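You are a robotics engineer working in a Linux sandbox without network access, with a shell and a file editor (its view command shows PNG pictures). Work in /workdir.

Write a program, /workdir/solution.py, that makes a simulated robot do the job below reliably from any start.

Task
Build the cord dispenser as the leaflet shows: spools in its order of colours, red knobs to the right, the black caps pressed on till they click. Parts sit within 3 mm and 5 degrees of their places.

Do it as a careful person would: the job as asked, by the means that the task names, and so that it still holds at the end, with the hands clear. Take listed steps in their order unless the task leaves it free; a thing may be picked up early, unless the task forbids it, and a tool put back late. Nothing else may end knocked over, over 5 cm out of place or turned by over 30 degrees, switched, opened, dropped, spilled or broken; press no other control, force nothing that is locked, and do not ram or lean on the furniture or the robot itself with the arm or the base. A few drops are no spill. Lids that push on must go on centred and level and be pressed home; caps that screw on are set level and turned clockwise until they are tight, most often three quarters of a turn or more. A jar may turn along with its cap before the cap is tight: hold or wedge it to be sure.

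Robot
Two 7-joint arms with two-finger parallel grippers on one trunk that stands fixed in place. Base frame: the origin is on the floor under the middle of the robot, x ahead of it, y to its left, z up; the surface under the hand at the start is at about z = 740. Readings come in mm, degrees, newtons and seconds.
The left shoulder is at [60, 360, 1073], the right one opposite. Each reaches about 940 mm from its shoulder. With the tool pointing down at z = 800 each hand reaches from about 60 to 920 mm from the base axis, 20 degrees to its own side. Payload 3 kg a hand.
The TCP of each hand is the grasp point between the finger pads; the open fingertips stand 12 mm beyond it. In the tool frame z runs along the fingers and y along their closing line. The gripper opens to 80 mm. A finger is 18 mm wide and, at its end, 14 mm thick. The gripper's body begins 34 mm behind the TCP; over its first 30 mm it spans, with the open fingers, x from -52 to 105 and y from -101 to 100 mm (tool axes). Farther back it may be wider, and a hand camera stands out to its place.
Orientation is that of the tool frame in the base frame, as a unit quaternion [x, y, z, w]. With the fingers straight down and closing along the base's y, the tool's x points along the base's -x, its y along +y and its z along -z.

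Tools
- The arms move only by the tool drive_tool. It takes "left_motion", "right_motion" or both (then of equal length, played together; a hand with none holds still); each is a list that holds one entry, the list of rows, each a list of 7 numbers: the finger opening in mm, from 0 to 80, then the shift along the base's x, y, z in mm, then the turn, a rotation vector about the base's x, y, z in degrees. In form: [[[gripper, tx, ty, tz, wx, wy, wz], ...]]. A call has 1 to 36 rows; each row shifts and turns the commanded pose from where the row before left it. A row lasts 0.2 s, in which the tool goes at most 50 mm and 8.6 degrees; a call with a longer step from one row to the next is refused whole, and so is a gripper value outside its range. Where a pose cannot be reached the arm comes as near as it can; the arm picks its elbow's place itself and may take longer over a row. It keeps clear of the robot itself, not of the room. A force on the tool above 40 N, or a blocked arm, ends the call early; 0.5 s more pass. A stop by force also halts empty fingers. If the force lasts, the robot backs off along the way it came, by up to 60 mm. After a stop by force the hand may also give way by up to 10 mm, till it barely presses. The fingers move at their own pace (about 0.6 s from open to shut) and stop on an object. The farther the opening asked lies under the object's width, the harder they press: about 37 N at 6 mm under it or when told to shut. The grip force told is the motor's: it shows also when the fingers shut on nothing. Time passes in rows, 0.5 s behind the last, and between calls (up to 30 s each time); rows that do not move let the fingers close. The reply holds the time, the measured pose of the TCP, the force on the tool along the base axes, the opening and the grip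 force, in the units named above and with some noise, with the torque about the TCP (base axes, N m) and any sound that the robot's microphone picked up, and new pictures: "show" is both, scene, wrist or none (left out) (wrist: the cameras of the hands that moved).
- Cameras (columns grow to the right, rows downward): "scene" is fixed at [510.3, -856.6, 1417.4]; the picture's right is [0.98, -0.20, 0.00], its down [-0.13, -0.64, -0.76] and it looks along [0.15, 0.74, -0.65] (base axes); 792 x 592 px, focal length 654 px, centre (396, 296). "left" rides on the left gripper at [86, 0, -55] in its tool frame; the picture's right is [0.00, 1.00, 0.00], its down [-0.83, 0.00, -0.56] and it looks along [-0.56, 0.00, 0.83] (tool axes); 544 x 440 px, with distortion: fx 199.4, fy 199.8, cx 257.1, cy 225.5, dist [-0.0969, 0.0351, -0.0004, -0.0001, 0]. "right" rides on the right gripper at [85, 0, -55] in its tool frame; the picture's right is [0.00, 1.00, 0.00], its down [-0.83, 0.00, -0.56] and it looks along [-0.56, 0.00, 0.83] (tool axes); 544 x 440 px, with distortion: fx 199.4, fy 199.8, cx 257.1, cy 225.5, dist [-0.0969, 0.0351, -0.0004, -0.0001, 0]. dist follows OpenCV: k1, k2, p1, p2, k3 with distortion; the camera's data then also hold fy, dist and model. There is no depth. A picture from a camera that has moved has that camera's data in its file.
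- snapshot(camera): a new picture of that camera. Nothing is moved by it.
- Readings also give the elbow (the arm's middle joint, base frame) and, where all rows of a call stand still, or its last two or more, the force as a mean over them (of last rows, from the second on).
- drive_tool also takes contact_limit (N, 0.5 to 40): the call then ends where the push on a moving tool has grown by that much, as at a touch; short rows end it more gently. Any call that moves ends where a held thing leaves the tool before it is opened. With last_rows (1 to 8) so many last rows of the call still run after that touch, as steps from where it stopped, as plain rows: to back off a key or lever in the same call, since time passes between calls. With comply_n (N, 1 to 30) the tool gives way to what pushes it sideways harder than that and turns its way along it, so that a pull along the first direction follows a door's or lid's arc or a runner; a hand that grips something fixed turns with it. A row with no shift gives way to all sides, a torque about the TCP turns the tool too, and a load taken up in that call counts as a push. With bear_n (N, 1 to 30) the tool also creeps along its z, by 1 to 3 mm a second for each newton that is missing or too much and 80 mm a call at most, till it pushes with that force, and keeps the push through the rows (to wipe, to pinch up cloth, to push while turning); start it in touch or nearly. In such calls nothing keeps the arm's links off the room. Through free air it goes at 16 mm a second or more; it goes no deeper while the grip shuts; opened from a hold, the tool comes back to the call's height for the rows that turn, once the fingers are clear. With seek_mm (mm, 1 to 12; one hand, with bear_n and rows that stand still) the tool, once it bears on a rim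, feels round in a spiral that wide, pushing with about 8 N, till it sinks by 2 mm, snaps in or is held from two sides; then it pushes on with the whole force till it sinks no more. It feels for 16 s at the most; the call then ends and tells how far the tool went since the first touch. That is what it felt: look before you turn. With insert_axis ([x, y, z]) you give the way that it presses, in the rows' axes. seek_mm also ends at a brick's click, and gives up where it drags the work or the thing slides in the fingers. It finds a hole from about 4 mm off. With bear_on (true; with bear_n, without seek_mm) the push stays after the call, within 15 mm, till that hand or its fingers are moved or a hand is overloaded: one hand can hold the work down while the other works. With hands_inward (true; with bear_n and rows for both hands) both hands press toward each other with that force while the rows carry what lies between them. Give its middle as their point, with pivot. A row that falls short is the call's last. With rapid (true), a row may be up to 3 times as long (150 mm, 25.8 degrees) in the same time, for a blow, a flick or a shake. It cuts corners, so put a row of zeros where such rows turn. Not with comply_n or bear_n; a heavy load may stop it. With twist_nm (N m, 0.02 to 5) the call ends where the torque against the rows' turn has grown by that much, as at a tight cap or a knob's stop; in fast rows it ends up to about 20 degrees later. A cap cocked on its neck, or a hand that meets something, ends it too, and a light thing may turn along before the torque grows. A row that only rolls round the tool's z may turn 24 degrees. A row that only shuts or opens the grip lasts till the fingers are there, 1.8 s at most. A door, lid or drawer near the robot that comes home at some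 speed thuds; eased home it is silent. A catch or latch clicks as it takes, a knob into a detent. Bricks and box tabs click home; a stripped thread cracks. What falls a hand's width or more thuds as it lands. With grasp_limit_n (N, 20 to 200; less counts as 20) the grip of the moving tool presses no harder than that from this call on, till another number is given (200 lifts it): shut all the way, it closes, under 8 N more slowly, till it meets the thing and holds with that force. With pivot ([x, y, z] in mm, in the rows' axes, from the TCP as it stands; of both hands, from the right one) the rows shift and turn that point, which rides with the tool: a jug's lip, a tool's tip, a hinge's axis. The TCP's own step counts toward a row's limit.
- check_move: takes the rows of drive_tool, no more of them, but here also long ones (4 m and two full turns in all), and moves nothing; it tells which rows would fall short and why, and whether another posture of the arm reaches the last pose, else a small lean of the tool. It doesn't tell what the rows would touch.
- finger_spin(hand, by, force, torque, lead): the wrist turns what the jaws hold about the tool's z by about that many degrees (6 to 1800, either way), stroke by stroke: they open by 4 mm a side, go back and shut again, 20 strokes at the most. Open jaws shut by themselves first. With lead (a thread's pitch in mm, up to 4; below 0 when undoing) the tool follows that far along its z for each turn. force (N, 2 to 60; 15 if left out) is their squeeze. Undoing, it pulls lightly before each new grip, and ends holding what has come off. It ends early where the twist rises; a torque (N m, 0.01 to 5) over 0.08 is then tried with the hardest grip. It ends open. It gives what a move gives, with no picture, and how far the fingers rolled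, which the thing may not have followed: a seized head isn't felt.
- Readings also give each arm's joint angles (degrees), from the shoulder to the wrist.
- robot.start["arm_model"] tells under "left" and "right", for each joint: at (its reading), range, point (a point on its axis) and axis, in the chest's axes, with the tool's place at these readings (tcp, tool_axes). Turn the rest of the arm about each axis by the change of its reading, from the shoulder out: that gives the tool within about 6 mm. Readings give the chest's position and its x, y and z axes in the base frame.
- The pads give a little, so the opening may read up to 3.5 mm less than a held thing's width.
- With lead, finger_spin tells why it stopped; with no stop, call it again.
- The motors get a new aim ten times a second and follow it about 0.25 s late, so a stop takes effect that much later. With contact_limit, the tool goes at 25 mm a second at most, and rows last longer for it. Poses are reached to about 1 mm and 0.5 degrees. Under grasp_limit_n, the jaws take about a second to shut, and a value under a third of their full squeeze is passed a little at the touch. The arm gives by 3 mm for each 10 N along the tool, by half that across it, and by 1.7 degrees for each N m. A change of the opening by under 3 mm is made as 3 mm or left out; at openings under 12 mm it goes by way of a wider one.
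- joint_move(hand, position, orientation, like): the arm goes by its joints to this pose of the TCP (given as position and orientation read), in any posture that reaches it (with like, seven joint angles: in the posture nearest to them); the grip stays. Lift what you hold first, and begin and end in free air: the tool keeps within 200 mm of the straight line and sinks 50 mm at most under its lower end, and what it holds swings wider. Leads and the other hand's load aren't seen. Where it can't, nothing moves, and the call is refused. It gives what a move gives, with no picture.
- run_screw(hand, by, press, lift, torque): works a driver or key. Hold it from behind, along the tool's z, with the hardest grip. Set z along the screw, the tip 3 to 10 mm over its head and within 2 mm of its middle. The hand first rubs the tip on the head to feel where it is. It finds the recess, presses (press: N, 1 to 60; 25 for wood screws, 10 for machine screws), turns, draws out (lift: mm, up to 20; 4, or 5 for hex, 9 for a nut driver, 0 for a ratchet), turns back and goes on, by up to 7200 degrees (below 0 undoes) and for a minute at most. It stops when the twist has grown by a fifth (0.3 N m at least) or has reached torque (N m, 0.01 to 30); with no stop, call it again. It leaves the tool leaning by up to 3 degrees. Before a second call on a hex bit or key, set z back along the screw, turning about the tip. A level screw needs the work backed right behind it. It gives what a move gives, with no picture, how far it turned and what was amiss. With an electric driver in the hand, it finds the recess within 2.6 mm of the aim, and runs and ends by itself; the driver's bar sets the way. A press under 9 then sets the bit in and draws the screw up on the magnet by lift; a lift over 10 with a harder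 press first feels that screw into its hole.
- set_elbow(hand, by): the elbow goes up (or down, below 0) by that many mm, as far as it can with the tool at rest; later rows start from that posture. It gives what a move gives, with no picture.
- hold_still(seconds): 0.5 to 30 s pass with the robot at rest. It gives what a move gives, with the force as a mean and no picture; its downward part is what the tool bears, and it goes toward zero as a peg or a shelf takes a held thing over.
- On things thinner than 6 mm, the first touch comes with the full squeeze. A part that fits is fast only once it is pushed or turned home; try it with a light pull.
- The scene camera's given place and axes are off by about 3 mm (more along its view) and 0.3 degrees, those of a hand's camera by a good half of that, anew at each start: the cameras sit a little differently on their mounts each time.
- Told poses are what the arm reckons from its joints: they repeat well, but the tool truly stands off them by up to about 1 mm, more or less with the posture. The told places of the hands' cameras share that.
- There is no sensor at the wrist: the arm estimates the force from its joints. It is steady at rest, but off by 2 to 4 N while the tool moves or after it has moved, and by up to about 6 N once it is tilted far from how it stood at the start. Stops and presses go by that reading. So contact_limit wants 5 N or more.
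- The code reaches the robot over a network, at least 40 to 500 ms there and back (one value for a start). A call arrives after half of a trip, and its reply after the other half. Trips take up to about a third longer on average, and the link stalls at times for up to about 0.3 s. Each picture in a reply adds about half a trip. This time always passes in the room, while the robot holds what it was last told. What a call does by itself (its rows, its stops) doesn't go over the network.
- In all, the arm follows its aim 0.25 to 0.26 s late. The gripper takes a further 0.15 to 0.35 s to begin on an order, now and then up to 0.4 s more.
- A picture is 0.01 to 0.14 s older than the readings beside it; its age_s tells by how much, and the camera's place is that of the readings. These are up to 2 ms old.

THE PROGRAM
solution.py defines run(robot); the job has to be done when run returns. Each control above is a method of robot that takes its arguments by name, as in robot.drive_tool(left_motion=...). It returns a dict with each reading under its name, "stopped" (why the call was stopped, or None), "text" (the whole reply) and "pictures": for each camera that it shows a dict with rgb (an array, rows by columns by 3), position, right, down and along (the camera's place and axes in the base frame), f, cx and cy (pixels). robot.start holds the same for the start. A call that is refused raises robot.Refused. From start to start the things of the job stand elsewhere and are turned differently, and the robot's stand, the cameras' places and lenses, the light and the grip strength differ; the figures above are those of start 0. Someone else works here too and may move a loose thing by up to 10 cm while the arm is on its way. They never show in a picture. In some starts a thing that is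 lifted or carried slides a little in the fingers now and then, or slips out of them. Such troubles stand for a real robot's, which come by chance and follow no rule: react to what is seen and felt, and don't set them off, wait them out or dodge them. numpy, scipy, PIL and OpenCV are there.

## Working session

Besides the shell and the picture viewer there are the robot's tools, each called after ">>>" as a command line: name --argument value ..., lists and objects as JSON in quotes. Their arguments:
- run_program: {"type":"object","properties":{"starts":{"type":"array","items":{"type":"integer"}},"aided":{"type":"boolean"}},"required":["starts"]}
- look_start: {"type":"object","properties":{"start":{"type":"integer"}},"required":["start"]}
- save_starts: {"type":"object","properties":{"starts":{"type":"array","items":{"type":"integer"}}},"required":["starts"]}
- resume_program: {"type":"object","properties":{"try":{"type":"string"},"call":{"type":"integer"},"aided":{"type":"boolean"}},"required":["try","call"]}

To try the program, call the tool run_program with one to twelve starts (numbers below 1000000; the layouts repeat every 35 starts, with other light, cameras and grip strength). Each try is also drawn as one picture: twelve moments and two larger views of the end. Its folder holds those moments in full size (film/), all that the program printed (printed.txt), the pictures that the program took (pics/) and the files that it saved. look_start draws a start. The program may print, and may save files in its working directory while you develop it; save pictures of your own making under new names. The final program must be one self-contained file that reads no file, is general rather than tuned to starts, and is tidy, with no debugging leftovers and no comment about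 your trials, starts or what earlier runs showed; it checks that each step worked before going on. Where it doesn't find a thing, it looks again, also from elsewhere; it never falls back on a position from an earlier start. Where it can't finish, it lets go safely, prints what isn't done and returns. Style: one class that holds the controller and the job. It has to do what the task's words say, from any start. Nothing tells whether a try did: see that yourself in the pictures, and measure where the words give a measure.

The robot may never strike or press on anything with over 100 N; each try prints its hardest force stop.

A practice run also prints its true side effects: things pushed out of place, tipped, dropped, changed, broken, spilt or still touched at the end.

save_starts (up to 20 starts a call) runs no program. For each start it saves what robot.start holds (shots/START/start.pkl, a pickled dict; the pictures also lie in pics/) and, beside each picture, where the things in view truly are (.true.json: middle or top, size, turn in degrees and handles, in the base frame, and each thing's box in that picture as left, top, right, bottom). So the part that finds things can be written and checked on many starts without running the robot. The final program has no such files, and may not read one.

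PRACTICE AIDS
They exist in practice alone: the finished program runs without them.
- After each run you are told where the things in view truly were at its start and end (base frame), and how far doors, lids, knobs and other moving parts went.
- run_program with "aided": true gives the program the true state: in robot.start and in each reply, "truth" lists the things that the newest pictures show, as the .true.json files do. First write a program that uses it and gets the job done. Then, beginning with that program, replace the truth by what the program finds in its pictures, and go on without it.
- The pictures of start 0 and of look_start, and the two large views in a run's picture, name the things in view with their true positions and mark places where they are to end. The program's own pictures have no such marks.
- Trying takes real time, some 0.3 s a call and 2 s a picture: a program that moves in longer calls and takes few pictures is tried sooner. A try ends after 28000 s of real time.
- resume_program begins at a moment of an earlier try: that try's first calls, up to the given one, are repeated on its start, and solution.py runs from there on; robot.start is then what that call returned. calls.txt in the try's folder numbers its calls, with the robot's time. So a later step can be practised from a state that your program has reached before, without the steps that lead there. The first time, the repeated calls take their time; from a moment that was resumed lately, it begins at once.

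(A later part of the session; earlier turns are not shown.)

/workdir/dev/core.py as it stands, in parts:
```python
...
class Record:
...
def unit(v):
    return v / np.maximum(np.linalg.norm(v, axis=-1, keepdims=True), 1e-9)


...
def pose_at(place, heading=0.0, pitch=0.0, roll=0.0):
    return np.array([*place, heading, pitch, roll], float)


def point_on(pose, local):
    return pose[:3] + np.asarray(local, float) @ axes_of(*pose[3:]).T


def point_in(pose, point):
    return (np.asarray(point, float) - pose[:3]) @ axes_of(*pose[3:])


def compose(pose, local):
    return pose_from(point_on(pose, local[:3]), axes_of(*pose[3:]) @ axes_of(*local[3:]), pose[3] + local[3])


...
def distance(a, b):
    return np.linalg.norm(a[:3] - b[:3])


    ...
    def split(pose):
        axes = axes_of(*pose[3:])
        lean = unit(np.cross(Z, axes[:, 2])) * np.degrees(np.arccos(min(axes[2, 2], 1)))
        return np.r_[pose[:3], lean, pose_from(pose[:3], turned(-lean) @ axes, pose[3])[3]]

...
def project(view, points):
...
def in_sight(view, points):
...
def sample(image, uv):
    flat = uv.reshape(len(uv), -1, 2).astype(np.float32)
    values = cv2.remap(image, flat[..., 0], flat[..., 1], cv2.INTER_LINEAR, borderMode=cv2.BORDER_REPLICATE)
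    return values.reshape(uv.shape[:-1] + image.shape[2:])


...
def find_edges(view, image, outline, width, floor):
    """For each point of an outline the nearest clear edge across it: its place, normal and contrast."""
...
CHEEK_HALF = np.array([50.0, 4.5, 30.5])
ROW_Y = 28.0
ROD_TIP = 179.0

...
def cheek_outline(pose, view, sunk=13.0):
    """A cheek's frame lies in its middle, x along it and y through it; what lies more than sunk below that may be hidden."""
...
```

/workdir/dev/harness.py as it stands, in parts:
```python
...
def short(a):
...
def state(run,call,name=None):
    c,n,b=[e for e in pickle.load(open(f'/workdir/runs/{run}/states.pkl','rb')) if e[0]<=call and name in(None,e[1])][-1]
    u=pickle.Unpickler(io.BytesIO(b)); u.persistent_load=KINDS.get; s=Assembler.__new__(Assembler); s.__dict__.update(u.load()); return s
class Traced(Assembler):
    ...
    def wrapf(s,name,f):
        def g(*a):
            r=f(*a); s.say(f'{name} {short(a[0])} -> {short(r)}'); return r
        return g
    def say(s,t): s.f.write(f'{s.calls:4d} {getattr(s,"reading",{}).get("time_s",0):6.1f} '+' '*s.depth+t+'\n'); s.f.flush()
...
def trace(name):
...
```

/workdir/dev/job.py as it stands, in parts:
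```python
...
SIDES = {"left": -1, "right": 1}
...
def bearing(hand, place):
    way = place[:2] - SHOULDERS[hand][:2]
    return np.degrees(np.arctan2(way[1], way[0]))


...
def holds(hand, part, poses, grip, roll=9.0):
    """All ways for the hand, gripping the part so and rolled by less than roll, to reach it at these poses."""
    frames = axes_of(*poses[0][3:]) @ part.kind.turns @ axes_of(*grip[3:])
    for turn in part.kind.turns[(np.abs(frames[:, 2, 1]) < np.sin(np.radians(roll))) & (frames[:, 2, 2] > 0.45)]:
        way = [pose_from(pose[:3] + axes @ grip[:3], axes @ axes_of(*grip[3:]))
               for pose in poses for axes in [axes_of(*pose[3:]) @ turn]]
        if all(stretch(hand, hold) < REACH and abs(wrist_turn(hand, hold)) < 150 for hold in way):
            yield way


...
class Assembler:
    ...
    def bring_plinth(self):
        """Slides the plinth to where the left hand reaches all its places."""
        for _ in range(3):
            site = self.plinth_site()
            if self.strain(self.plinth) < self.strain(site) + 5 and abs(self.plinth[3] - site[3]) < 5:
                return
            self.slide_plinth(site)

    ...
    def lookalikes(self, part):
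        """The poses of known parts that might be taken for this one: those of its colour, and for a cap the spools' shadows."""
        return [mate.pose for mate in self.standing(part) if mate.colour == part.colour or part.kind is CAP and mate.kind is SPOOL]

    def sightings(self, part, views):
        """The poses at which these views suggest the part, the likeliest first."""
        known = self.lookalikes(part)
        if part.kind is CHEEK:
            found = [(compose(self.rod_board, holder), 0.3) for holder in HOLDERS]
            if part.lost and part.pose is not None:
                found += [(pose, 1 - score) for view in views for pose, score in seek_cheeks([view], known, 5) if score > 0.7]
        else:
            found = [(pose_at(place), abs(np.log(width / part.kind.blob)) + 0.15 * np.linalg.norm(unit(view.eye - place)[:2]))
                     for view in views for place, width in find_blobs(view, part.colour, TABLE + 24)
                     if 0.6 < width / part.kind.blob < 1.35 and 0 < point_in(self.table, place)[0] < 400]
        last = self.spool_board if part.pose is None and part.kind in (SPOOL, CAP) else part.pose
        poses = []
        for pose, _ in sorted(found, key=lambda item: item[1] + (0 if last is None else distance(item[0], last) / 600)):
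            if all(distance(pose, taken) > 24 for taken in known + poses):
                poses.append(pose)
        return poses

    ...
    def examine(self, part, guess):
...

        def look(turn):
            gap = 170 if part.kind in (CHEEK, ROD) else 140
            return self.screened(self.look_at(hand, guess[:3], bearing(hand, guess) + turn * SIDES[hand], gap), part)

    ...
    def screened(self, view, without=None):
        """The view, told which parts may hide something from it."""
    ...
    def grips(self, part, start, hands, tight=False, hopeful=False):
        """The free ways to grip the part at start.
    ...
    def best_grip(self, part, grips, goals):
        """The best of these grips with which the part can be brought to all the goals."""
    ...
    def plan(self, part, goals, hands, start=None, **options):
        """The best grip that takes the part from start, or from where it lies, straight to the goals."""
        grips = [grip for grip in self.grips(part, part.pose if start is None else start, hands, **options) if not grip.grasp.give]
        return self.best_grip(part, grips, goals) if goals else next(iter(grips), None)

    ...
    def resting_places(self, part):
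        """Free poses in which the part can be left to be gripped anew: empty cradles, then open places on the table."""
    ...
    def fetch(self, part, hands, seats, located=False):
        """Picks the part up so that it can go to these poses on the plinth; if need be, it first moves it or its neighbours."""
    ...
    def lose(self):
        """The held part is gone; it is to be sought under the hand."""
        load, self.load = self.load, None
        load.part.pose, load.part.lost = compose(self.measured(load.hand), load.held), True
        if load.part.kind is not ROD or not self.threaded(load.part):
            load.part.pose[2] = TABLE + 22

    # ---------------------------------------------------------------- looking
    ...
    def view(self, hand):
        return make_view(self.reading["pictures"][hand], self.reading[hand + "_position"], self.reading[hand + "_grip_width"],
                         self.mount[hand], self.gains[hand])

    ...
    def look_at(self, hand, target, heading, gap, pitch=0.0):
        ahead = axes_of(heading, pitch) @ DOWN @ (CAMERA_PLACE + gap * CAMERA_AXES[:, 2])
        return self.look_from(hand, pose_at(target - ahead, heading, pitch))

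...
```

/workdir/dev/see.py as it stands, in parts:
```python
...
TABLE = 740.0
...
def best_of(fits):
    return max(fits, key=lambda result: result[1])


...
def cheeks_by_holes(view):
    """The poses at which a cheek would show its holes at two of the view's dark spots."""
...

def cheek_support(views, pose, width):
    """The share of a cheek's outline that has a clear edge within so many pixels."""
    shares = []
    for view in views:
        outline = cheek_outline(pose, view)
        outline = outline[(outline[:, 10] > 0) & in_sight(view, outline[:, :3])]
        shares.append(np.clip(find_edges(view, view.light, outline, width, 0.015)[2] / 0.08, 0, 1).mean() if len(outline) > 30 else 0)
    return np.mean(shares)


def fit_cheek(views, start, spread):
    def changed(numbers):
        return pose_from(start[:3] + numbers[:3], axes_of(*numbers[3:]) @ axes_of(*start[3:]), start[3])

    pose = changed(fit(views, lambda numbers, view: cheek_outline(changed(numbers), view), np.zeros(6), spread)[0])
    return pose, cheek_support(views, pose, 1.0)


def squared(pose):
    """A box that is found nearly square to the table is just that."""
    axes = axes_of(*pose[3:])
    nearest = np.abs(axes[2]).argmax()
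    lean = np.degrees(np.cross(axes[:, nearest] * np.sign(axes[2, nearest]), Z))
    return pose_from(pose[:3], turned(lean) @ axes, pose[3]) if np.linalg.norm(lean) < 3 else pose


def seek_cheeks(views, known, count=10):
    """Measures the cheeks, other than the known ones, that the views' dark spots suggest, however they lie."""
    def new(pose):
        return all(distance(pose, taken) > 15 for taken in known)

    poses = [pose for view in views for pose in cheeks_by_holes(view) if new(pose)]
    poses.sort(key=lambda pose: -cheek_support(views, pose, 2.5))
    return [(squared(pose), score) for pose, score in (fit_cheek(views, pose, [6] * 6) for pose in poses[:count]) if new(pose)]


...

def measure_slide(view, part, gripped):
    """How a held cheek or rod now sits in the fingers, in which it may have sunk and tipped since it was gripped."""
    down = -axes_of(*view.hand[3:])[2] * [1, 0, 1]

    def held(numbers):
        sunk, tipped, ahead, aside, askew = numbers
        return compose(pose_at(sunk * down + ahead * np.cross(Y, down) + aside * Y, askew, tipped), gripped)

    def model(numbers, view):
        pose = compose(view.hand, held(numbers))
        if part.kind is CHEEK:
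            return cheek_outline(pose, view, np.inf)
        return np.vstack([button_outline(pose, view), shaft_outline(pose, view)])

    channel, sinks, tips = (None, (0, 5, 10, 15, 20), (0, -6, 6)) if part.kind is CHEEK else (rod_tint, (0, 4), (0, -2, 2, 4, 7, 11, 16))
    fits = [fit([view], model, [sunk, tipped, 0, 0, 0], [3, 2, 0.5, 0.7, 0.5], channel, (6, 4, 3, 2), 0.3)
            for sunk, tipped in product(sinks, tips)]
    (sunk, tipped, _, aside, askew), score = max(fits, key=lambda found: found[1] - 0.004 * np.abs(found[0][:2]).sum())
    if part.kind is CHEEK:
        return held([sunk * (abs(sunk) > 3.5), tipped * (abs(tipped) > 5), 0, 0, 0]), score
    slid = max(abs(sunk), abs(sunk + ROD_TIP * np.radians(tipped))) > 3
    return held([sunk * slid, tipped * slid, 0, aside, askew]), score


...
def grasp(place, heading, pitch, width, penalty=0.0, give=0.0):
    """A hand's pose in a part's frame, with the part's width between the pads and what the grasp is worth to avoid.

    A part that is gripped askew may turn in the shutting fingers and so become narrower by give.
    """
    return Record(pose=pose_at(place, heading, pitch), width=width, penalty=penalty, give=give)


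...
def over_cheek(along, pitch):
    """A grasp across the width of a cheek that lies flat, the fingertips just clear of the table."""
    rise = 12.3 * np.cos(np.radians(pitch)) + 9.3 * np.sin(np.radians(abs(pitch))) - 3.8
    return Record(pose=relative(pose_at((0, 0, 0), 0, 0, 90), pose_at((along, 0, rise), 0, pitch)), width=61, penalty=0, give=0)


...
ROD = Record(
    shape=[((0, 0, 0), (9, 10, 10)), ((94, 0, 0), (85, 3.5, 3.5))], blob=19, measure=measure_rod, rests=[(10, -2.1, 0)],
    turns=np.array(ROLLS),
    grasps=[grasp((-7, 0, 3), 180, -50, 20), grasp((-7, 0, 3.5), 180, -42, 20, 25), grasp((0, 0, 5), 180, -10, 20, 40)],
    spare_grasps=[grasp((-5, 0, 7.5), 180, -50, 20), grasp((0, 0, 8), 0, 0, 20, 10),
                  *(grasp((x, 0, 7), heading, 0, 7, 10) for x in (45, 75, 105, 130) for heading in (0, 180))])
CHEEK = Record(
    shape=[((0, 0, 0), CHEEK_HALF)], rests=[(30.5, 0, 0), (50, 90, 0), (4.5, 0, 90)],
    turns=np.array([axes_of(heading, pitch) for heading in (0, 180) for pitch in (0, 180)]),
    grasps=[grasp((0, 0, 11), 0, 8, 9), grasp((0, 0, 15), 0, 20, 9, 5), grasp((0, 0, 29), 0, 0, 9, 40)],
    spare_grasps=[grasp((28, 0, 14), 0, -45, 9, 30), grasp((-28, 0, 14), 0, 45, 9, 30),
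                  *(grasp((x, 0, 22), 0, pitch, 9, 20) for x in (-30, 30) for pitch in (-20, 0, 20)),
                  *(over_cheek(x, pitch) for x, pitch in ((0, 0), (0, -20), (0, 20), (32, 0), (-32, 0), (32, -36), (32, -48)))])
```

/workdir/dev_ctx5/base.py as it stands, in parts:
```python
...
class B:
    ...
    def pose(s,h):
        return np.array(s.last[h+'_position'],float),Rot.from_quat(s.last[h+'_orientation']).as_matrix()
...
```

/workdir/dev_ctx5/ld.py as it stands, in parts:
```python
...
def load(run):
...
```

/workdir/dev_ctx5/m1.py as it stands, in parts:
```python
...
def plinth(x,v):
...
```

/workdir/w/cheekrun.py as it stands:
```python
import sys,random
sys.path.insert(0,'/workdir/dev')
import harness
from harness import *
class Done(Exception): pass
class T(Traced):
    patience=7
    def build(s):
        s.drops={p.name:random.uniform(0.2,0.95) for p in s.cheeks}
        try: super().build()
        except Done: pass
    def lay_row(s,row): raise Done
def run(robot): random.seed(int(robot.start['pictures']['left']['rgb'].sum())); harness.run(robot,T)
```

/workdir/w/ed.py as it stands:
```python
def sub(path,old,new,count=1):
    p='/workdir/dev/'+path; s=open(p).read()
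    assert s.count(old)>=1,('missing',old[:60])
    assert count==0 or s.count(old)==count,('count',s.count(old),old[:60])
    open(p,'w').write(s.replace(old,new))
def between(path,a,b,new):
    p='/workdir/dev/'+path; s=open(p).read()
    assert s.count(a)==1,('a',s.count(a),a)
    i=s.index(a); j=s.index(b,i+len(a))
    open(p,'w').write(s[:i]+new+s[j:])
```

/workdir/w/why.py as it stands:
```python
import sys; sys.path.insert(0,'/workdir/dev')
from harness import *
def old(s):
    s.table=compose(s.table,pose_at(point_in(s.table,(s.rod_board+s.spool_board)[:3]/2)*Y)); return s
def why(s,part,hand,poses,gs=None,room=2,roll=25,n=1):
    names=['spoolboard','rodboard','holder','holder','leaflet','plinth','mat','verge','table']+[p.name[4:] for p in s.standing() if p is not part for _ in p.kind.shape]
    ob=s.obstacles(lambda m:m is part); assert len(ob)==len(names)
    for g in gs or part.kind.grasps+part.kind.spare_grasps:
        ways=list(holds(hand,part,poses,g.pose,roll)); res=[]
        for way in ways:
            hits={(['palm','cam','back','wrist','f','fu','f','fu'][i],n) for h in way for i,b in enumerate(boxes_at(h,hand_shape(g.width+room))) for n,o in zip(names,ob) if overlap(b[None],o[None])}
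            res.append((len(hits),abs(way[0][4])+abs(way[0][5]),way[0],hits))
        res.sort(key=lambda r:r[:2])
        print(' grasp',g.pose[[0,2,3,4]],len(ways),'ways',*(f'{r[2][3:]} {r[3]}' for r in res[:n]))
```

```bash
cd /workdir/w; cat > q.py <<'E'
from why import *
s=old(state('037_start21',80,'fetch')); p=s.cheeks[0]; print(p.pose,s.table,s.rod_board,s.spool_board)
g=s.grips(p,p.pose,HANDS,True)
for x in g: print(x.hand,x.grasp.pose,x.pose,x.cost)
goals=[p.goal]; print(p.goal)
R=list(s.resting_places(p)); print(len(R))
for r in R:
    if r[5]==90: print(r[:4],bool(s.best_grip(p,g,[r])),[x.grasp.pose[[0,3]] for x in s.grips(p,r,HANDS,True) if abs(x.grasp.pose[3])>30])
print([ (r[:4]) for r in R if r[4]==90 and s.plan(p,goals,HANDS,r,tight=True)][:10])
why(s,p,'right',goals,CHEEK.spare_grasps[:2],10,9)
E
python3 q.py
```

```text
[ 814.3 -213.4  744.5   -5.6    0.    90. ] [ 530. -136.  740.    0.    0.    0.] [ 732. -392.  748.  -92.    0.    0.] [740. 120. 748. -90.   0.   0.]
right [  0.    8.5   0.    0.    0.  -90. ] [ 814.3 -213.4  753.    -5.6    0.     0. ] 22.465171381755784
right [-32.    8.5   0.    0.    0.  -90. ] [ 782.4 -210.3  753.    -5.6    0.     0. ] 22.493620214955612
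right [ 32.    8.5   0.    0.    0.  -90. ] [ 782.4 -210.3  753.   174.4    0.     0. ] 24.706379785044394
right [  0.   10.9   0.  -20.    0.  -90. ] [ 814.3 -213.4  755.4  174.4  -20.     0. ] 34.43929115839698
[ 665.9 -195.9  781.8  -30.8    0.     0. ]
144
[ 760.  -562.   744.5    0. ] True []
[ 760.  -562.   744.5  180. ] True []
[ 660.  -550.   744.5    0. ] True []
[ 660.  -550.   744.5  180. ] True []
[ 600.  -550.   744.5    0. ] True []
[ 600.  -550.   744.5  180. ] True []
[760.  266.  744.5   0. ] False []
[760.  266.  744.5 180. ] False []
[700.  266.  744.5   0. ] False []
[700.  266.  744.5 180. ] False []
[820.  266.  744.5   0. ] False []
[820.  266.  744.5 180. ] False []
[640.  266.  744.5   0. ] False []
[640.  266.  744.5 180. ] False []
[array([ 740., -550.,  790.,    0.]), array([ 740., -550.,  790.,  180.]), array([ 680., -550.,  790.,    0.]), array([ 680., -550.,  790.,  180.]), array([ 800., -562.,  790.,    0.]), array([ 800., -562.,  790.,  180.]), array([ 620., -550.,  790.,    0.]), array([ 620., -550.,  790.,  180.]), array([760., 254., 790.,   0.]), array([760., 254., 790., 180.])]
 grasp [ 28.  14.   0. -45.] 2 ways [-30.8 -45.    0. ] set()
 grasp [-28.  14.   0.  45.] 2 ways [-30.8  45.    0. ] set()
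```

```bash
cd /workdir/w; cat > q.py <<'E'
from why import *
s=old(state('037_start21',80,'fetch')); p=s.cheeks[0]
for r in ([760,-562,744.5,0,0,90],[660,-562,744.5,0,0,90],[600,-562,744.5,0,0,90]):
    print(r); why(s,p,'right',[np.array(r,float)],CHEEK.spare_grasps[-2:],2,25,2)
for q in s.rods+s.cheeks: print(q.pose)
E
python3 q.py
```

```text
[760, -562, 744.5, 0, 0, 90]
 grasp [ 32.   0. -36.   0.] 0 ways
 grasp [ 32.   0. -48.   0.] 0 ways
[660, -562, 744.5, 0, 0, 90]
 grasp [ 32.   0. -36.   0.] 0 ways
 grasp [ 32.   0. -48.   0.] 0 ways
[600, -562, 744.5, 0, 0, 90]
 grasp [ 32.   0. -36.   0.] 1 ways [  0. -36.  -0.] {('palm', 'second rod')}
 grasp [ 32.   0. -48.   0.] 1 ways [  0. -48.  -0.] {('palm', 'second rod')}
[ 633.8 -477.2  766.6   88.3    0.     0. ]
[ 689.6 -479.1  766.6   88.2    0.     0. ]
[ 814.3 -213.4  744.5   -5.6    0.    90. ]
[ 785.6 -435.9  781.2   -2.     0.     0. ]
```

```bash
cd /workdir/w; cat > e1.py <<'E'
from ed import *
sub('job.py','(frames[:, 2, 2] > 0.45)','(frames[:, 2, 2] > 0.33)')
sub('see.py','(32, 0), (-32, 0), (32, -36), (32, -48))','(32, 0), (-32, 0), (-32, 20), (32, -36), (32, -48))')
E
python3 e1.py; cat > q.py <<'E'
from why import *
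from bench import Sim
import time
for run,call,k,pose in (('037_start17',112,1,None),('037_start21',80,0,None),('037_start22',102,1,None),('037_start21',22,0,[777.4,-303.4,755.5,-0.8,0,90]),('037_start17',62,1,[755.3,-255.9,753.8,-176.8,0,-90])):
    s=old(state(run,call,'fetch')); p=s.cheeks[k]; s.__class__=Sim; s.did=[]
    if pose: p.pose=np.array(pose,float); p.lost=False
    print(run,s.calls,p.pose,s.plinth[:4]); t=time.time()
    try: s.fetch(p,('right','left'),[p.seat])
    except Setback as e: print('FAIL',e)
    print(' '.join(s.did),f'{time.time()-t:.0f}s')
E
python3 q.py; nproc; (python3 bench.py cheek 70 > b1.txt & python3 bench.py spool 100 > b2.txt & python3 bench.py cap 70 > b3.txt & python3 bench.py rod 50 > b4.txt; wait); tail -n 6 b?.txt | cut -c1-260
```

```text
037_start17 108 [ 812.6 -178.7  744.5 -175.     0.    90. ] [659.4 -58.4 767.7 -90.2]
lef:r[ 0  0 20  0] >[ 800 -172  790    0   90    0] lef:r[ 28  14   0 -45] 1s
037_start21 78 [ 814.3 -213.4  744.5   -5.6    0.    90. ] [ 703.6 -132.8  768.1 -120.8]
rig:r[-32   0   0   0] >[ 760 -562  744    0    0   90] rig:r[ 0  0 20  0] >[ 700 -550  790    0   90    0] rig:r[ 28  14   0 -45] 5s
037_start22 99 [ 863.9  -76.   743.6 -144.2    0.   -90. ] [661.  -17.3 768.3 -90.8]
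drag [-24 -17] lef:r[-32   0  20   0] >[ 790 -121  790   90   90    0] lef:r[ 0 15  0 20] 1s
037_start21 22 [ 777.4 -303.4  755.5   -0.8    0.    90. ] [ 703.5 -132.7  768.2 -120.8]
drag [26 70] rig:r[-32   0   0   0] >[ 760 -563  744    0    0   90] rig:r[ 0  0 20  0] >[ 700 -551  790    0   90    0] rig:r[ 28  14   0 -45] 5s
037_start17 60 [ 755.3 -255.9  753.8 -176.8    0.   -90. ] [659.5 -58.5 767.9 -90.2]
drag [40 80] lef:r[ 0  0 20  0] >[ 800 -172  790    0   90    0] lef:r[ 28  14   0 -45] 1s
2
==> b1.txt <==
Counter({'ok0': 34, 'ok1': 24, 'ok2': 9, 'ok3': 3}) 100s

==> b2.txt <==
23 033_start8 71 the purple spool [ 772.8  -24.5  754.5 -125.2    0.     0. ] plinth [  2.5 115.1] board [194.5 -17.2] FAIL plinth [-27   1] 4.0s
58 033_start8 86 the blue spool [938.3 271.6 754.5  33.2   0.    0. ] plinth [-298.3  250. ] board [-101.6  148.3] FAIL  0.7s
Counter({'ok0': 58, 'ok1': 36, 'ok2': 3, 'FAIL': 2, 'ok5': 1}) 209s

==> b3.txt <==
1 033_start5 219 the second cap [ 671.5   76.4  749.  -169.8   90.     0. ] plinth [-206.4   15.7] board [ 93.6 -68.5] FAIL plinth [ -6 -71] 18.8s
Counter({'ok1': 41, 'ok0': 22, 'ok3': 4, 'ok4': 2, 'FAIL': 1}) 173s

==> b4.txt <==
7 033_start4 172 the first rod [ 688.6 -191.8  750.   173.2   -2.1    0. ] plinth [122.8  30.8] board [ 309.8 -103.4] FAIL plinth [-4  1] 2.0s
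Counter({'ok1': 34, 'ok0': 10, 'ok3': 3, 'ok2': 2, 'FAIL': 1}) 41s
```

```bash
cd /workdir/w; cat > e1.py <<'E'
from ed import *
sub('see.py','width=61, penalty=0, give=0)','width=61, penalty=5 * (not along), give=0)')
E
python3 e1.py; cat > cheekset.py <<'E'
import sys,re,glob,os; sys.path.insert(0,'/workdir/dev')
from ld import *
def cases(pat='037*'):
    for f in sorted(glob.glob(f'/workdir/runs/{pat}/trace.txt')):
        run=f.split('/')[-2]; d=load(run)
        for l in open(f):
            m=re.search(r'measure_cheek \[v(\d+) v(\d+)\] -> \[\[(.*)\] ([\d.]+)\]',l)
            if m:
                a,b=d[int(m[1])],d[int(m[2])]; pose=np.array(m[3].split(),float)
                T=[np.array(t['centre']) for e in (a,b) for t in e['truth'] if t['name']=='dispenser cheek']
                yield run,a,b,pose,float(m[4]),T
E
cat > q.py <<'E'
from cheekset import *
def plain(view,pose):
    eye=point_in(pose,view.eye)
    out=[]
    for k in range(3):
        n,u,v=np.roll(np.eye(3),-k,0)
        g=np.array([(n*np.sign(eye@n)+a*u+b*v)*CHEEK_HALF for a in np.linspace(-.85,.85,9) for b in np.linspace(-.75,.75,7)])
        p=point_on(pose,g); p=p[in_sight(view,p)&(p[:,2]>pose[2]-13)]
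        area=abs(unit(eye)@n)*(u@CHEEK_HALF)*(v@CHEEK_HALF)
        if len(p)>10:
            c=np.log(sample(view.light,project(view,p))+0.01); out.append((area,np.mean(np.abs(c-np.median(c,0)).max(1)<0.3)))
    return max(out)[1] if out else 0
rows=[]
for run,a,b,pose,score,T in cases():
    err=min([np.linalg.norm(t-pose[:3]) for t in T],default=99)
    rows.append((err<5,score,plain(a['v'],pose),plain(b['v'],pose),err,run,a['call']))
for r in sorted(rows):
    if not r[0] or r[1]<0.78 or max(r[2:4])<0.9: print(r[0],np.round(r[1:5],2),*r[5:])
E
python3 q.py
```

```text
False [  0.42   0.53   0.27 369.49] 037_start31 66
False [  0.51   0.67   0.37 368.05] 037_start34 77
False [  0.52   0.23   0.53 247.02] 037_start24 21
False [  0.55   0.37   0.52 161.35] 037_start31 112
False [  0.55   0.53   0.96 289.28] 037_start31 46
False [  0.56   0.43   0.51 124.9 ] 037_start33 105
False [  0.58   0.35   0.19 316.87] 037_start22 31
False [  0.59   0.18   0.31 347.36] 037_start31 24
False [  0.6    0.09   0.43 450.57] 037_start31 71
False [  0.6    0.37   0.35 339.75] 037_start22 25
False [  0.6    0.37   0.44 276.79] 037_start32 62
False [  0.6    0.48   0.76 333.36] 037_start34 54
False [  0.6    0.6    0.51 239.6 ] 037_start31 51
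False [  0.6    0.71   0.62 128.15] 037_start33 39
False [ 0.62  0.49  0.76 55.23] 037_start33 37
False [  0.62   0.62   0.61 351.71] 037_start34 62
False [  0.63   0.2    0.16 384.16] 037_start31 32
False [  0.63   0.35   0.63 334.66] 037_start34 39
False [  0.63   0.44   0.52 360.37] 037_start31 54
False [  0.65   0.32   0.38 336.2 ] 037_start34 25
False [  0.65   0.37   0.07 275.29] 037_start31 29
False [  0.65   0.62   0.38 249.33] 037_start33 24
False [  0.67   0.44   0.29 265.76] 037_start22 23
False [  0.69   0.25   0.41 300.46] 037_start31 22
False [  0.69   0.46   0.65 350.83] 037_start34 60
False [  0.71   0.56   0.34 241.29] 037_start33 22
False [  0.73   0.44   0.77 173.46] 037_start32 60
False [  0.76   0.27   0.43 285.84] 037_start34 23
True [0.75 0.83 0.78 0.46] 037_start21 36
True [0.75 0.94 0.71 1.33] 037_start17 22
True [0.77 0.58 0.66 0.58] 037_start22 82
True [0.79 0.62 0.78 1.32] 037_start17 247
True [0.79 0.68 0.76 1.21] 037_start17 191
True [0.8  0.62 0.76 1.39] 037_start17 219
True [0.8  0.63 0.75 1.33] 037_start17 161
True [0.8  0.68 0.79 1.09] 037_start17 173
True [0.8  0.68 0.79 1.31] 037_start17 283
True [0.8  0.71 0.71 1.22] 037_start17 81
True [0.8  0.89 0.78 1.55] 037_start22 35
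True [0.81 0.63 0.7  1.36] 037_start17 133
True [0.81 0.65 0.75 1.44] 037_start17 121
True [0.81 0.71 0.75 1.43] 037_start17 201
True [0.81 0.76 0.63 0.49] 037_start22 69
True [0.81 0.79 0.79 0.93] 037_start17 328
True [0.81 0.79 0.68 0.93] 037_start24 104
True [0.81 0.81 0.86 1.49] 037_start34 82
True [0.81 0.84 0.76 1.56] 037_start33 9
True [0.82 0.62 0.7  1.04] 037_start17 225
True [0.82 0.65 0.67 1.51] 037_start17 317
True [0.82 0.65 0.73 1.12] 037_start17 109
True [0.82 0.67 0.61 0.42] 037_start22 160
True [0.82 0.67 0.73 1.56] 037_start17 259
True [0.82 0.67 0.73 1.58] 037_start17 277
True [0.82 0.67 0.75 1.26] 037_start17 139
True [0.82 0.68 0.67 1.09] 037_start17 265
True [0.82 0.68 0.67 1.11] 037_start17 87
True [0.82 0.68 0.73 1.  ] 037_start17 75
True [0.82 0.69 0.78 0.93] 037_start32 67
True [0.82 0.73 0.76 0.97] 037_start17 115
True [0.82 0.75 0.63 0.84] 037_start24 98
True [0.82 0.79 0.76 1.03] 037_start24 120
True [0.82 0.89 0.78 1.48] 037_start17 61
True [0.83 0.6  0.65 0.95] 037_start17 305
True [0.83 0.62 0.82 0.4 ] 037_start34 152
True [0.83 0.67 0.68 1.36] 037_start17 155
True [0.83 0.68 0.73 1.16] 037_start17 93
True [0.83 0.68 0.73 1.2 ] 037_start17 311
True [0.83 0.7  0.6  0.84] 037_start24 92
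True [0.84 0.54 0.73 1.24] 037_start32 23
True [0.84 0.62 0.76 0.89] 037_start17 231
True [0.84 0.67 0.6  0.41] 037_start22 116
True [0.84 0.67 0.7  1.4 ] 037_start17 271
True [0.84 0.67 0.71 1.01] 037_start17 179
True [0.84 0.7  0.75 1.06] 037_start17 185
True [0.84 0.71 0.65 0.52] 037_start24 131
True [0.84 0.71 0.75 1.03] 037_start17 145
True [0.84 0.72 0.61 1.45] 037_start32 21
True [0.84 0.75 0.67 0.81] 037_start31 99
True [0.84 0.75 0.78 0.54] 037_start21 31
True [0.84 0.83 0.71 0.68] 037_start24 110
True [0.84 0.84 0.83 0.5 ] 037_start21 23
True [0.85 0.59 0.69 1.17] 037_start31 75
True [0.85 0.6  0.68 1.29] 037_start17 293
True [0.85 0.63 0.71 1.22] 037_start17 237
True [0.85 0.63 0.73 0.88] 037_start34 133
True [0.85 0.65 0.56 0.46] 037_start22 110
True [0.85 0.65 0.61 0.4 ] 037_start22 132
True [0.85 0.65 0.61 0.46] 037_start22 166
True [0.85 0.67 0.67 0.95] 037_start17 99
True [0.85 0.67 0.78 1.35] 037_start17 207
True [0.85 0.67 0.75 1.24] 037_start31 73
True [0.85 0.68 0.6  0.42] 037_start22 142
True [0.85 0.68 0.61 0.42] 037_start22 126
True [0.85 0.7  0.68 0.9 ] 037_start17 167
True [0.85 0.7  0.7  1.49] 037_start17 253
True [0.85 0.73 0.63 1.46] 037_start22 9
True [0.85 0.79 0.71 0.59] 037_start21 38
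True [0.85 0.8  0.78 1.81] 037_start33 111
True [0.85 0.86 0.78 1.27] 037_start24 26
True [0.86 0.51 0.61 1.51] 037_start32 9
True [0.86 0.63 0.61 0.41] 037_start22 100
True [0.86 0.65 0.73 0.86] 037_start17 213
True [0.86 0.67 0.6  0.41] 037_start22 94
True [0.86 0.67 0.65 0.99] 037_start17 323
True [0.86 0.67 0.65 1.32] 037_start17 69
True [0.86 0.7  0.63 0.4 ] 037_start22 148
True [0.86 0.7  0.63 0.41] 037_start22 177
True [0.86 0.7  0.73 0.85] 037_start17 330
True [0.86 0.76 0.84 1.57] 037_start31 118
True [0.86 0.79 0.75 0.59] 037_start21 56
True [0.87 0.63 0.67 1.85] 037_start33 72
True [0.87 0.63 0.73 1.08] 037_start17 299
True [0.87 0.67 0.65 0.41] 037_start22 84
True [0.87 0.67 0.67 1.17] 037_start17 336
True [0.87 0.69 0.62 1.62] 037_start22 33
True [0.87 0.71 0.68 1.01] 037_start17 127
True [0.87 0.71 0.76 1.77] 037_start34 127
True [0.87 0.75 0.76 0.58] 037_start21 68
True [0.87 0.75 0.78 0.98] 037_start21 149
True [0.87 0.76 0.76 0.55] 037_start21 97
True [0.87 0.78 0.78 0.52] 037_start21 91
True [0.87 0.79 0.78 0.88] 037_start21 155
True [0.87 0.79 0.78 1.07] 037_start21 115
True [0.87 0.84 0.75 0.84] 037_start21 173
True [0.88 0.7  0.63 1.29] 037_start21 9
True [0.88 0.7  0.7  1.66] 037_start17 63
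True [0.88 0.73 0.67 0.9 ] 037_start24 65
True [0.88 0.76 0.78 0.96] 037_start21 103
True [0.88 0.78 0.75 0.66] 037_start21 85
True [0.88 0.79 0.76 0.77] 037_start21 44
True [0.88 0.81 0.76 0.87] 037_start21 131
True [0.88 0.81 0.76 0.96] 037_start21 143
True [0.89 0.68 0.71 1.27] 037_start34 139
True [0.89 0.73 0.71 0.71] 037_start24 77
True [0.89 0.75 0.73 1.2 ] 037_start24 71
True [0.89 0.76 0.76 0.52] 037_start21 109
True [0.89 0.76 0.78 0.66] 037_start21 50
True [0.89 0.79 0.76 0.98] 037_start21 79
True [0.89 0.81 0.78 0.77] 037_start21 179
True [0.89 0.83 0.76 0.81] 037_start21 161
True [0.89 0.84 0.78 0.75] 037_start21 167
True [0.9  0.78 0.76 0.59] 037_start21 137
True [0.9  0.81 0.73 1.05] 037_start21 125
True [0.9  0.81 0.78 0.52] 037_start21 62
True [0.9  0.89 0.69 0.83] 037_start33 91
True [0.9  0.89 0.8  0.57] 037_start24 50
True [0.91 0.79 0.67 0.54] 037_start21 25
True [0.92 0.57 0.67 1.55] 037_start34 121
True [0.92 0.63 0.78 1.17] 037_start32 46
True [0.92 0.73 0.82 1.98] 037_start33 44
```

```bash
cd /workdir/w; cat > q.py <<'E'
from cheekset import *
def plain(view,pose,tol):
    eye=point_in(pose,view.eye)
    g=np.array([(x,np.copysign(4.5,eye[1]),z) for x in np.linspace(-44,44,12) for z in np.linspace(-26,26,7)])
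    p=point_on(pose,g); p=p[in_sight(view,p)&(p[:,2]>pose[2]-13)]
    if len(p)<10: return 0
    c=np.log(sample(view.light,project(view,p))+0.01); c=c-c[:,1:2]
    m=np.median(c,0)
    return np.mean(np.abs(c-m).max(1)<tol),m[0],m[2],np.median(sample(view.light,project(view,p))[:,0])/np.median(view.light[...,0])
rows=[]
for run,a,b,pose,score,T in cases():
    err=min([np.linalg.norm(t-pose[:3]) for t in T],default=99)
    r=[plain(e['v'],pose,0.15) for e in (a,b)]; r=[x for x in r if x]
    rows.append((err<5,score,*np.mean(r,0)))
rows=np.array(rows); T=rows[rows[:,0]>0]; print(np.percentile(T[:,1:],[0,2,10,50,90,100],axis=0))
print(rows[(rows[:,0]==0)&(rows[:,1]>0.59),1:])
E
python3 q.py
```

```text
[[ 0.75  0.84  0.27 -0.84  0.41]
 [ 0.78  0.88  0.28 -0.81  0.48]
 [ 0.81  0.95  0.28 -0.75  0.62]
 [ 0.85  0.98  0.34 -0.72  0.96]
 [ 0.89  0.99  0.4  -0.6   1.55]
 [ 0.92  1.    0.49 -0.52  1.94]]
[[ 0.67  0.57  0.34 -0.58  0.56]
 [ 0.6   0.5   0.35 -0.6   0.59]
 [ 0.69  0.7   0.36 -0.68  0.46]
 [ 0.65  0.5   0.35 -0.6   0.5 ]
 [ 0.63  0.54  0.35 -0.6   0.74]
 [ 0.6   0.82  0.16 -0.34  0.77]
 [ 0.63  0.77  0.34 -0.68  0.92]
 [ 0.6   0.41  0.29 -0.51  0.72]
 [ 0.73  0.05  0.39 -0.35  0.32]
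 [ 0.6   0.59  0.38 -0.68  0.51]
 [ 0.71  0.66  0.35 -0.62  0.48]
 [ 0.65  0.87  0.21 -0.45  0.44]
 [ 0.62  0.83  0.51 -0.35  0.43]
 [ 0.6   0.69  0.35 -0.63  2.51]
 [ 0.76  0.53  0.31 -0.51  0.5 ]
 [ 0.65  0.53  0.29 -0.56  0.59]
 [ 0.63  0.68  0.33 -0.56  0.71]
 [ 0.6   0.92  0.31 -0.62  0.81]
 [ 0.69  0.84  0.28 -0.59  1.  ]
 [ 0.62  0.85  0.28 -0.59  0.96]]
```

```bash
cd /workdir/w; cat > e1.py <<'E'
from ed import *
between('see.py','def cheek_support(views, pose, width):','def fit_cheek(','''def cheek_support(views, pose, width):
    """The share of a cheek's outline that has a clear edge within so many pixels, times that of its face that has one hue."""
    shares = []
    for view in views:
        outline = cheek_outline(pose, view)
        outline = outline[(outline[:, 10] > 0) & in_sight(view, outline[:, :3])]
        face = point_on(pose, CHEEK_FACE_GRID * [1, np.sign(point_in(pose, view.eye)[1]), 1])
        face = face[in_sight(view, face) & (face[:, 2] > pose[2] - 13)]
        if len(outline) < 30 or len(face) < 10:
            continue
        hues = np.diff(np.log(sample(view.light, project(view, face)) + 0.01))
        plain = np.mean(np.abs(hues - np.median(hues, 0)).max(1) < 0.15)
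        shares.append(plain * np.clip(find_edges(view, view.light, outline, width, 0.015)[2] / 0.08, 0, 1).mean())
    return sum(shares) / len(views)


''')
sub('core.py','''ROW_Y = 28.0
''','''CHEEK_FACE_GRID = np.array([(x, CHEEK_HALF[1], z) for x in range(-44, 45, 8) for z in range(-24, 25, 8)])
ROW_Y = 28.0
''')
between('see.py','def seek_cheeks(','def measure_slide(','''def seek_cheeks(views, known, poses, width, count):
    """Measures cheeks, other than the known ones, at the likeliest of these poses, taken to be right within so many pixels."""
    def new(pose):
        return all(distance(pose, taken) > 15 for taken in known)

    poses = sorted(filter(new, poses), key=lambda pose: -cheek_support(views, pose, width))[:count]
    return [(squared(pose), score - 0.05) for pose, score in (fit_cheek(views, pose, [6] * 6) for pose in poses) if new(pose)]


def measure_cheek(views, guess, known):
    """Seeks a cheek at the guess, else lying anyhow where its holes show, else upright near the guess."""
    pose, score = best_of(fit_cheek(views, compose(guess, pose_at((0, aside, 0), turn)), [5, 5, 0, 3, 0, 0])
                          for aside in (0, -5, 5) for turn in (0, -3, 3))
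    fits = [(pose, score), *seek_cheeks(views, [], [pose], 2.5, 1)]
    if best_of(fits)[1] < 0.7:
        fits += seek_cheeks(views, known, [pose for view in views for pose in cheeks_by_holes(view)], 2.5, 10)
    if best_of(fits)[1] < 0.7:
        upright = pose_at((*guess[:2], TABLE + CHEEK_HALF[2] + 4), guess[3])
        grid = product((-20, 0, 20), range(-64, 65, 8), range(-36, 37, 6))
        fits += seek_cheeks(views, known, [compose(upright, pose_at((x, y, 0), turn)) for x, y, turn in grid], 5, 15)
    return best_of(fits)


''')
sub('job.py','''                found += [(pose, 1 - score) for view in views for pose, score in seek_cheeks([view], known, 5) if score > 0.7]''',
'''                found += [(pose, 0.95 - score) for view in views
                          for pose, score in seek_cheeks([view], known, cheeks_by_holes(view), 2.5, 5) if score > 0.62]''')
E
python3 e1.py; cat > q.py <<'E'
from cheekset import *
from harness import state
import time
for f in sorted(glob.glob('/workdir/runs/037*/trace.txt')):
    run=f.split('/')[-2]; C=[c for c in cases(run)]
    for l in open(f):
        if 'was dropped' in l and 'SETBACK' in l:
            call=int(l.split()[0]); _,a,b,pose,score,T=[c for c in C if c[1]['call']>call][0]
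            s=state(run,a['call'],'fetch'); p=s.cheeks['left' in l]; t=time.time()
            q,sc=measure_cheek([s.screened(e['v'],p) for e in (a,b)],p.pose,s.lookalikes(p))
            tt=min(T,key=lambda t:distance(t,p.pose)) if T else np.zeros(3)
            print(run,call,'guess-true',(p.pose[:3]-tt).round(),f'old {score} {distance(pose,tt):.0f} new {sc:.2f} {distance(q,tt):.0f} {q[3:].round()} {time.time()-t:.0f}s')
E
python3 q.py
```

```text
037_start17 17 guess-true [ -2.   3. -19.] old 0.75 1 new 0.70 1 [ 9. -0.  0.] 2s
037_start17 56 guess-true [ 60. -38. -20.] old 0.82 159 new 0.82 159 [-177.    0.  -90.] 3s
037_start21 18 guess-true [-48.  29.   7.] old 0.84 0 new 0.81 0 [-14. -13.  90.] 2s
037_start22 18 guess-true [-22.  76.  -8.] old 0.67 266 new 0.55 66 [19. -0. -8.] 6s
037_start22 77 guess-true [ 30.  70. -20.] old 0.77 187 new 0.75 187 [-305.  161.  -90.] 2s
037_start24 16 guess-true [-40.  66. -19.] old 0.52 247 new 0.55 31 [ 2.  1. -5.] 6s
037_start24 58 guess-true [ 44.  17. -20.] old 0.84 125 new 0.82 125 [ 24. -25. -90.] 2s
037_start31 17 guess-true [25. 68. -8.] old 0.69 300 new 0.43 240 [-161.   14.  -37.] 6s
037_start31 107 guess-true [-17.  64. -43.] old 0.55 161 new 0.44 83 [-2. -0.  0.] 6s
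037_start32 16 guess-true [-11.  73. -19.] old 0.84 1 new 0.83 1 [175.   0.  -0.] 2s
037_start32 55 guess-true [-20.  74.  -8.] old 0.73 261 new 0.56 9 [-9.  0.  0.] 6s
037_start33 17 guess-true [-10.  45.  -8.] old 0.71 241 new 0.84 1 [ 5. -0.  0.] 6s
037_start33 100 guess-true [-13.  68. -43.] old 0.56 125 new 0.86 1 [ 0. -0. -0.] 4s
037_start34 18 guess-true [-22.  73.  -8.] old 0.76 286 new 0.62 75 [1. 0. 0.] 7s
037_start34 114 guess-true [ 34.  48. -20.] old 0.87 88 new 0.85 88 [192.  13.  90.] 3s
```

```bash
cd /workdir/w; cat > e1.py <<'E'
from ed import *
sub('see.py','''        upright = pose_at((*guess[:2], TABLE + CHEEK_HALF[2] + 4), guess[3])
        grid = product((-20, 0, 20), range(-64, 65, 8), range(-36, 37, 6))
        fits += seek_cheeks(views, known, [compose(upright, pose_at((x, y, 0), turn)) for x, y, turn in grid], 5, 15)
''','''        foot = pose_at((*guess[:2], TABLE), guess[3])
        grid = product((-20, 0, 20), range(-64, 65, 8), (31, 39, 64), range(-36, 37, 6))
        fits += seek_cheeks(views, known, [compose(foot, pose_at(place, turn)) for *place, turn in grid], 5, 15)
''')
sub('job.py','''        """The held part is gone; it is to be sought under the hand."""''','''        """The held part is gone; it is to be sought under the hand, a little way back."""''')
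sub('job.py','''            load.part.pose[2] = TABLE + 22
''','''            back = (load.origin - load.part.pose)[:2]
            load.part.pose[:3] = *load.part.pose[:2] + unit(back) * min(np.linalg.norm(back) / 3, 35), TABLE + 22
''')
E
python3 e1.py; sed -i 's/; t=time.time()/; t=time.time(); p.pose[1]-=35/' q.py; python3 q.py
```

```text
037_start17 17 guess-true [ -2. -32. -19.] old 0.75 1 new 0.70 1 [ 9. -0.  0.] 2s
037_start17 56 guess-true [-36.  51.   7.] old 0.82 1 new 0.82 1 [-177.    0.  -90.] 3s
037_start21 18 guess-true [-48.  -6.   7.] old 0.84 0 new 0.81 0 [-14. -13.  90.] 2s
037_start22 18 guess-true [-22.  41.  -8.] old 0.67 266 new 0.46 7 [11. -1.  3.] 11s
037_start22 77 guess-true [ 30.  35. -20.] old 0.77 187 new 0.75 187 [-305.  161.  -90.] 3s
037_start24 16 guess-true [-40.  31. -19.] old 0.52 247 new 0.47 25 [-0.  3. -5.] 11s
037_start24 58 guess-true [ 44. -18. -20.] old 0.84 125 new 0.82 125 [ 24. -25. -90.] 2s
037_start31 17 guess-true [25. 33. -8.] old 0.69 300 new 0.43 240 [-161.   14.  -37.] 11s
037_start31 107 guess-true [-17.  29. -43.] old 0.55 161 new 0.46 90 [-2.  0. -0.] 11s
037_start32 16 guess-true [-11.  38. -19.] old 0.84 1 new 0.83 1 [175.   0.  -0.] 2s
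037_start32 55 guess-true [-20.  39.  -8.] old 0.73 261 new 0.55 9 [-9.  0.  0.] 12s
037_start33 17 guess-true [-10.  10.  -8.] old 0.71 241 new 0.73 2 [ 4.  0. -0.] 12s
037_start33 100 guess-true [-13.  33. -43.] old 0.56 125 new 0.86 1 [ 0. -0. -0.] 4s
037_start34 18 guess-true [-22.  38.  -8.] old 0.76 286 new 0.84 1 [ 1. -0.  0.] 11s
037_start34 114 guess-true [ 34.  13. -20.] old 0.87 88 new 0.85 88 [192.  13.  90.] 2s
```

```bash
cd /workdir/w; cat > e1.py <<'E'
from ed import *
between('job.py','''        def look(turn):
            gap = 170''','''        for _ in range(3):
            view = look(0)''','''        def look(turn, back=0):
            gap = 170 if part.kind in (CHEEK, ROD) else 140
            return self.screened(self.look_at(hand, guess[:3], bearing(hand, guess) + turn * SIDES[hand], gap + back), part)

        if part.kind is CHEEK:
            for back in (50, 0, 0) if part.lost else (0, 0):
                pose, score = measure_cheek([look(0, back), look(70, back)], guess, self.lookalikes(part))
                if score > 0.6 and distance(pose, guess) < 50 and not back:
                    return pose
                if score > 0.45:
                    guess = pose
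                elif not back:
                    break
            return None
''')
sub('harness.py',"r=f(*a); s.say(f'{name} {short(a[0])} -> {short(r)}')","r=f(*a); s.say(f'{name} {short(a[0])} {short(a[1]) if name==\"measure_cheek\" else \"\"} -> {short(r)}')")
E
python3 e1.py; sed -i 's/v(\\d+)\\\] -> /v(\\d+)\\].* -> /' cheekset.py; grep -n "re.search" cheekset.py; cp cheekrun.py ../solution.py
```

```text
7:            m=re.search(r'measure_cheek \[v(\d+) v(\d+)\].* -> \[\[(.*)\] ([\d.]+)\]',l)
```

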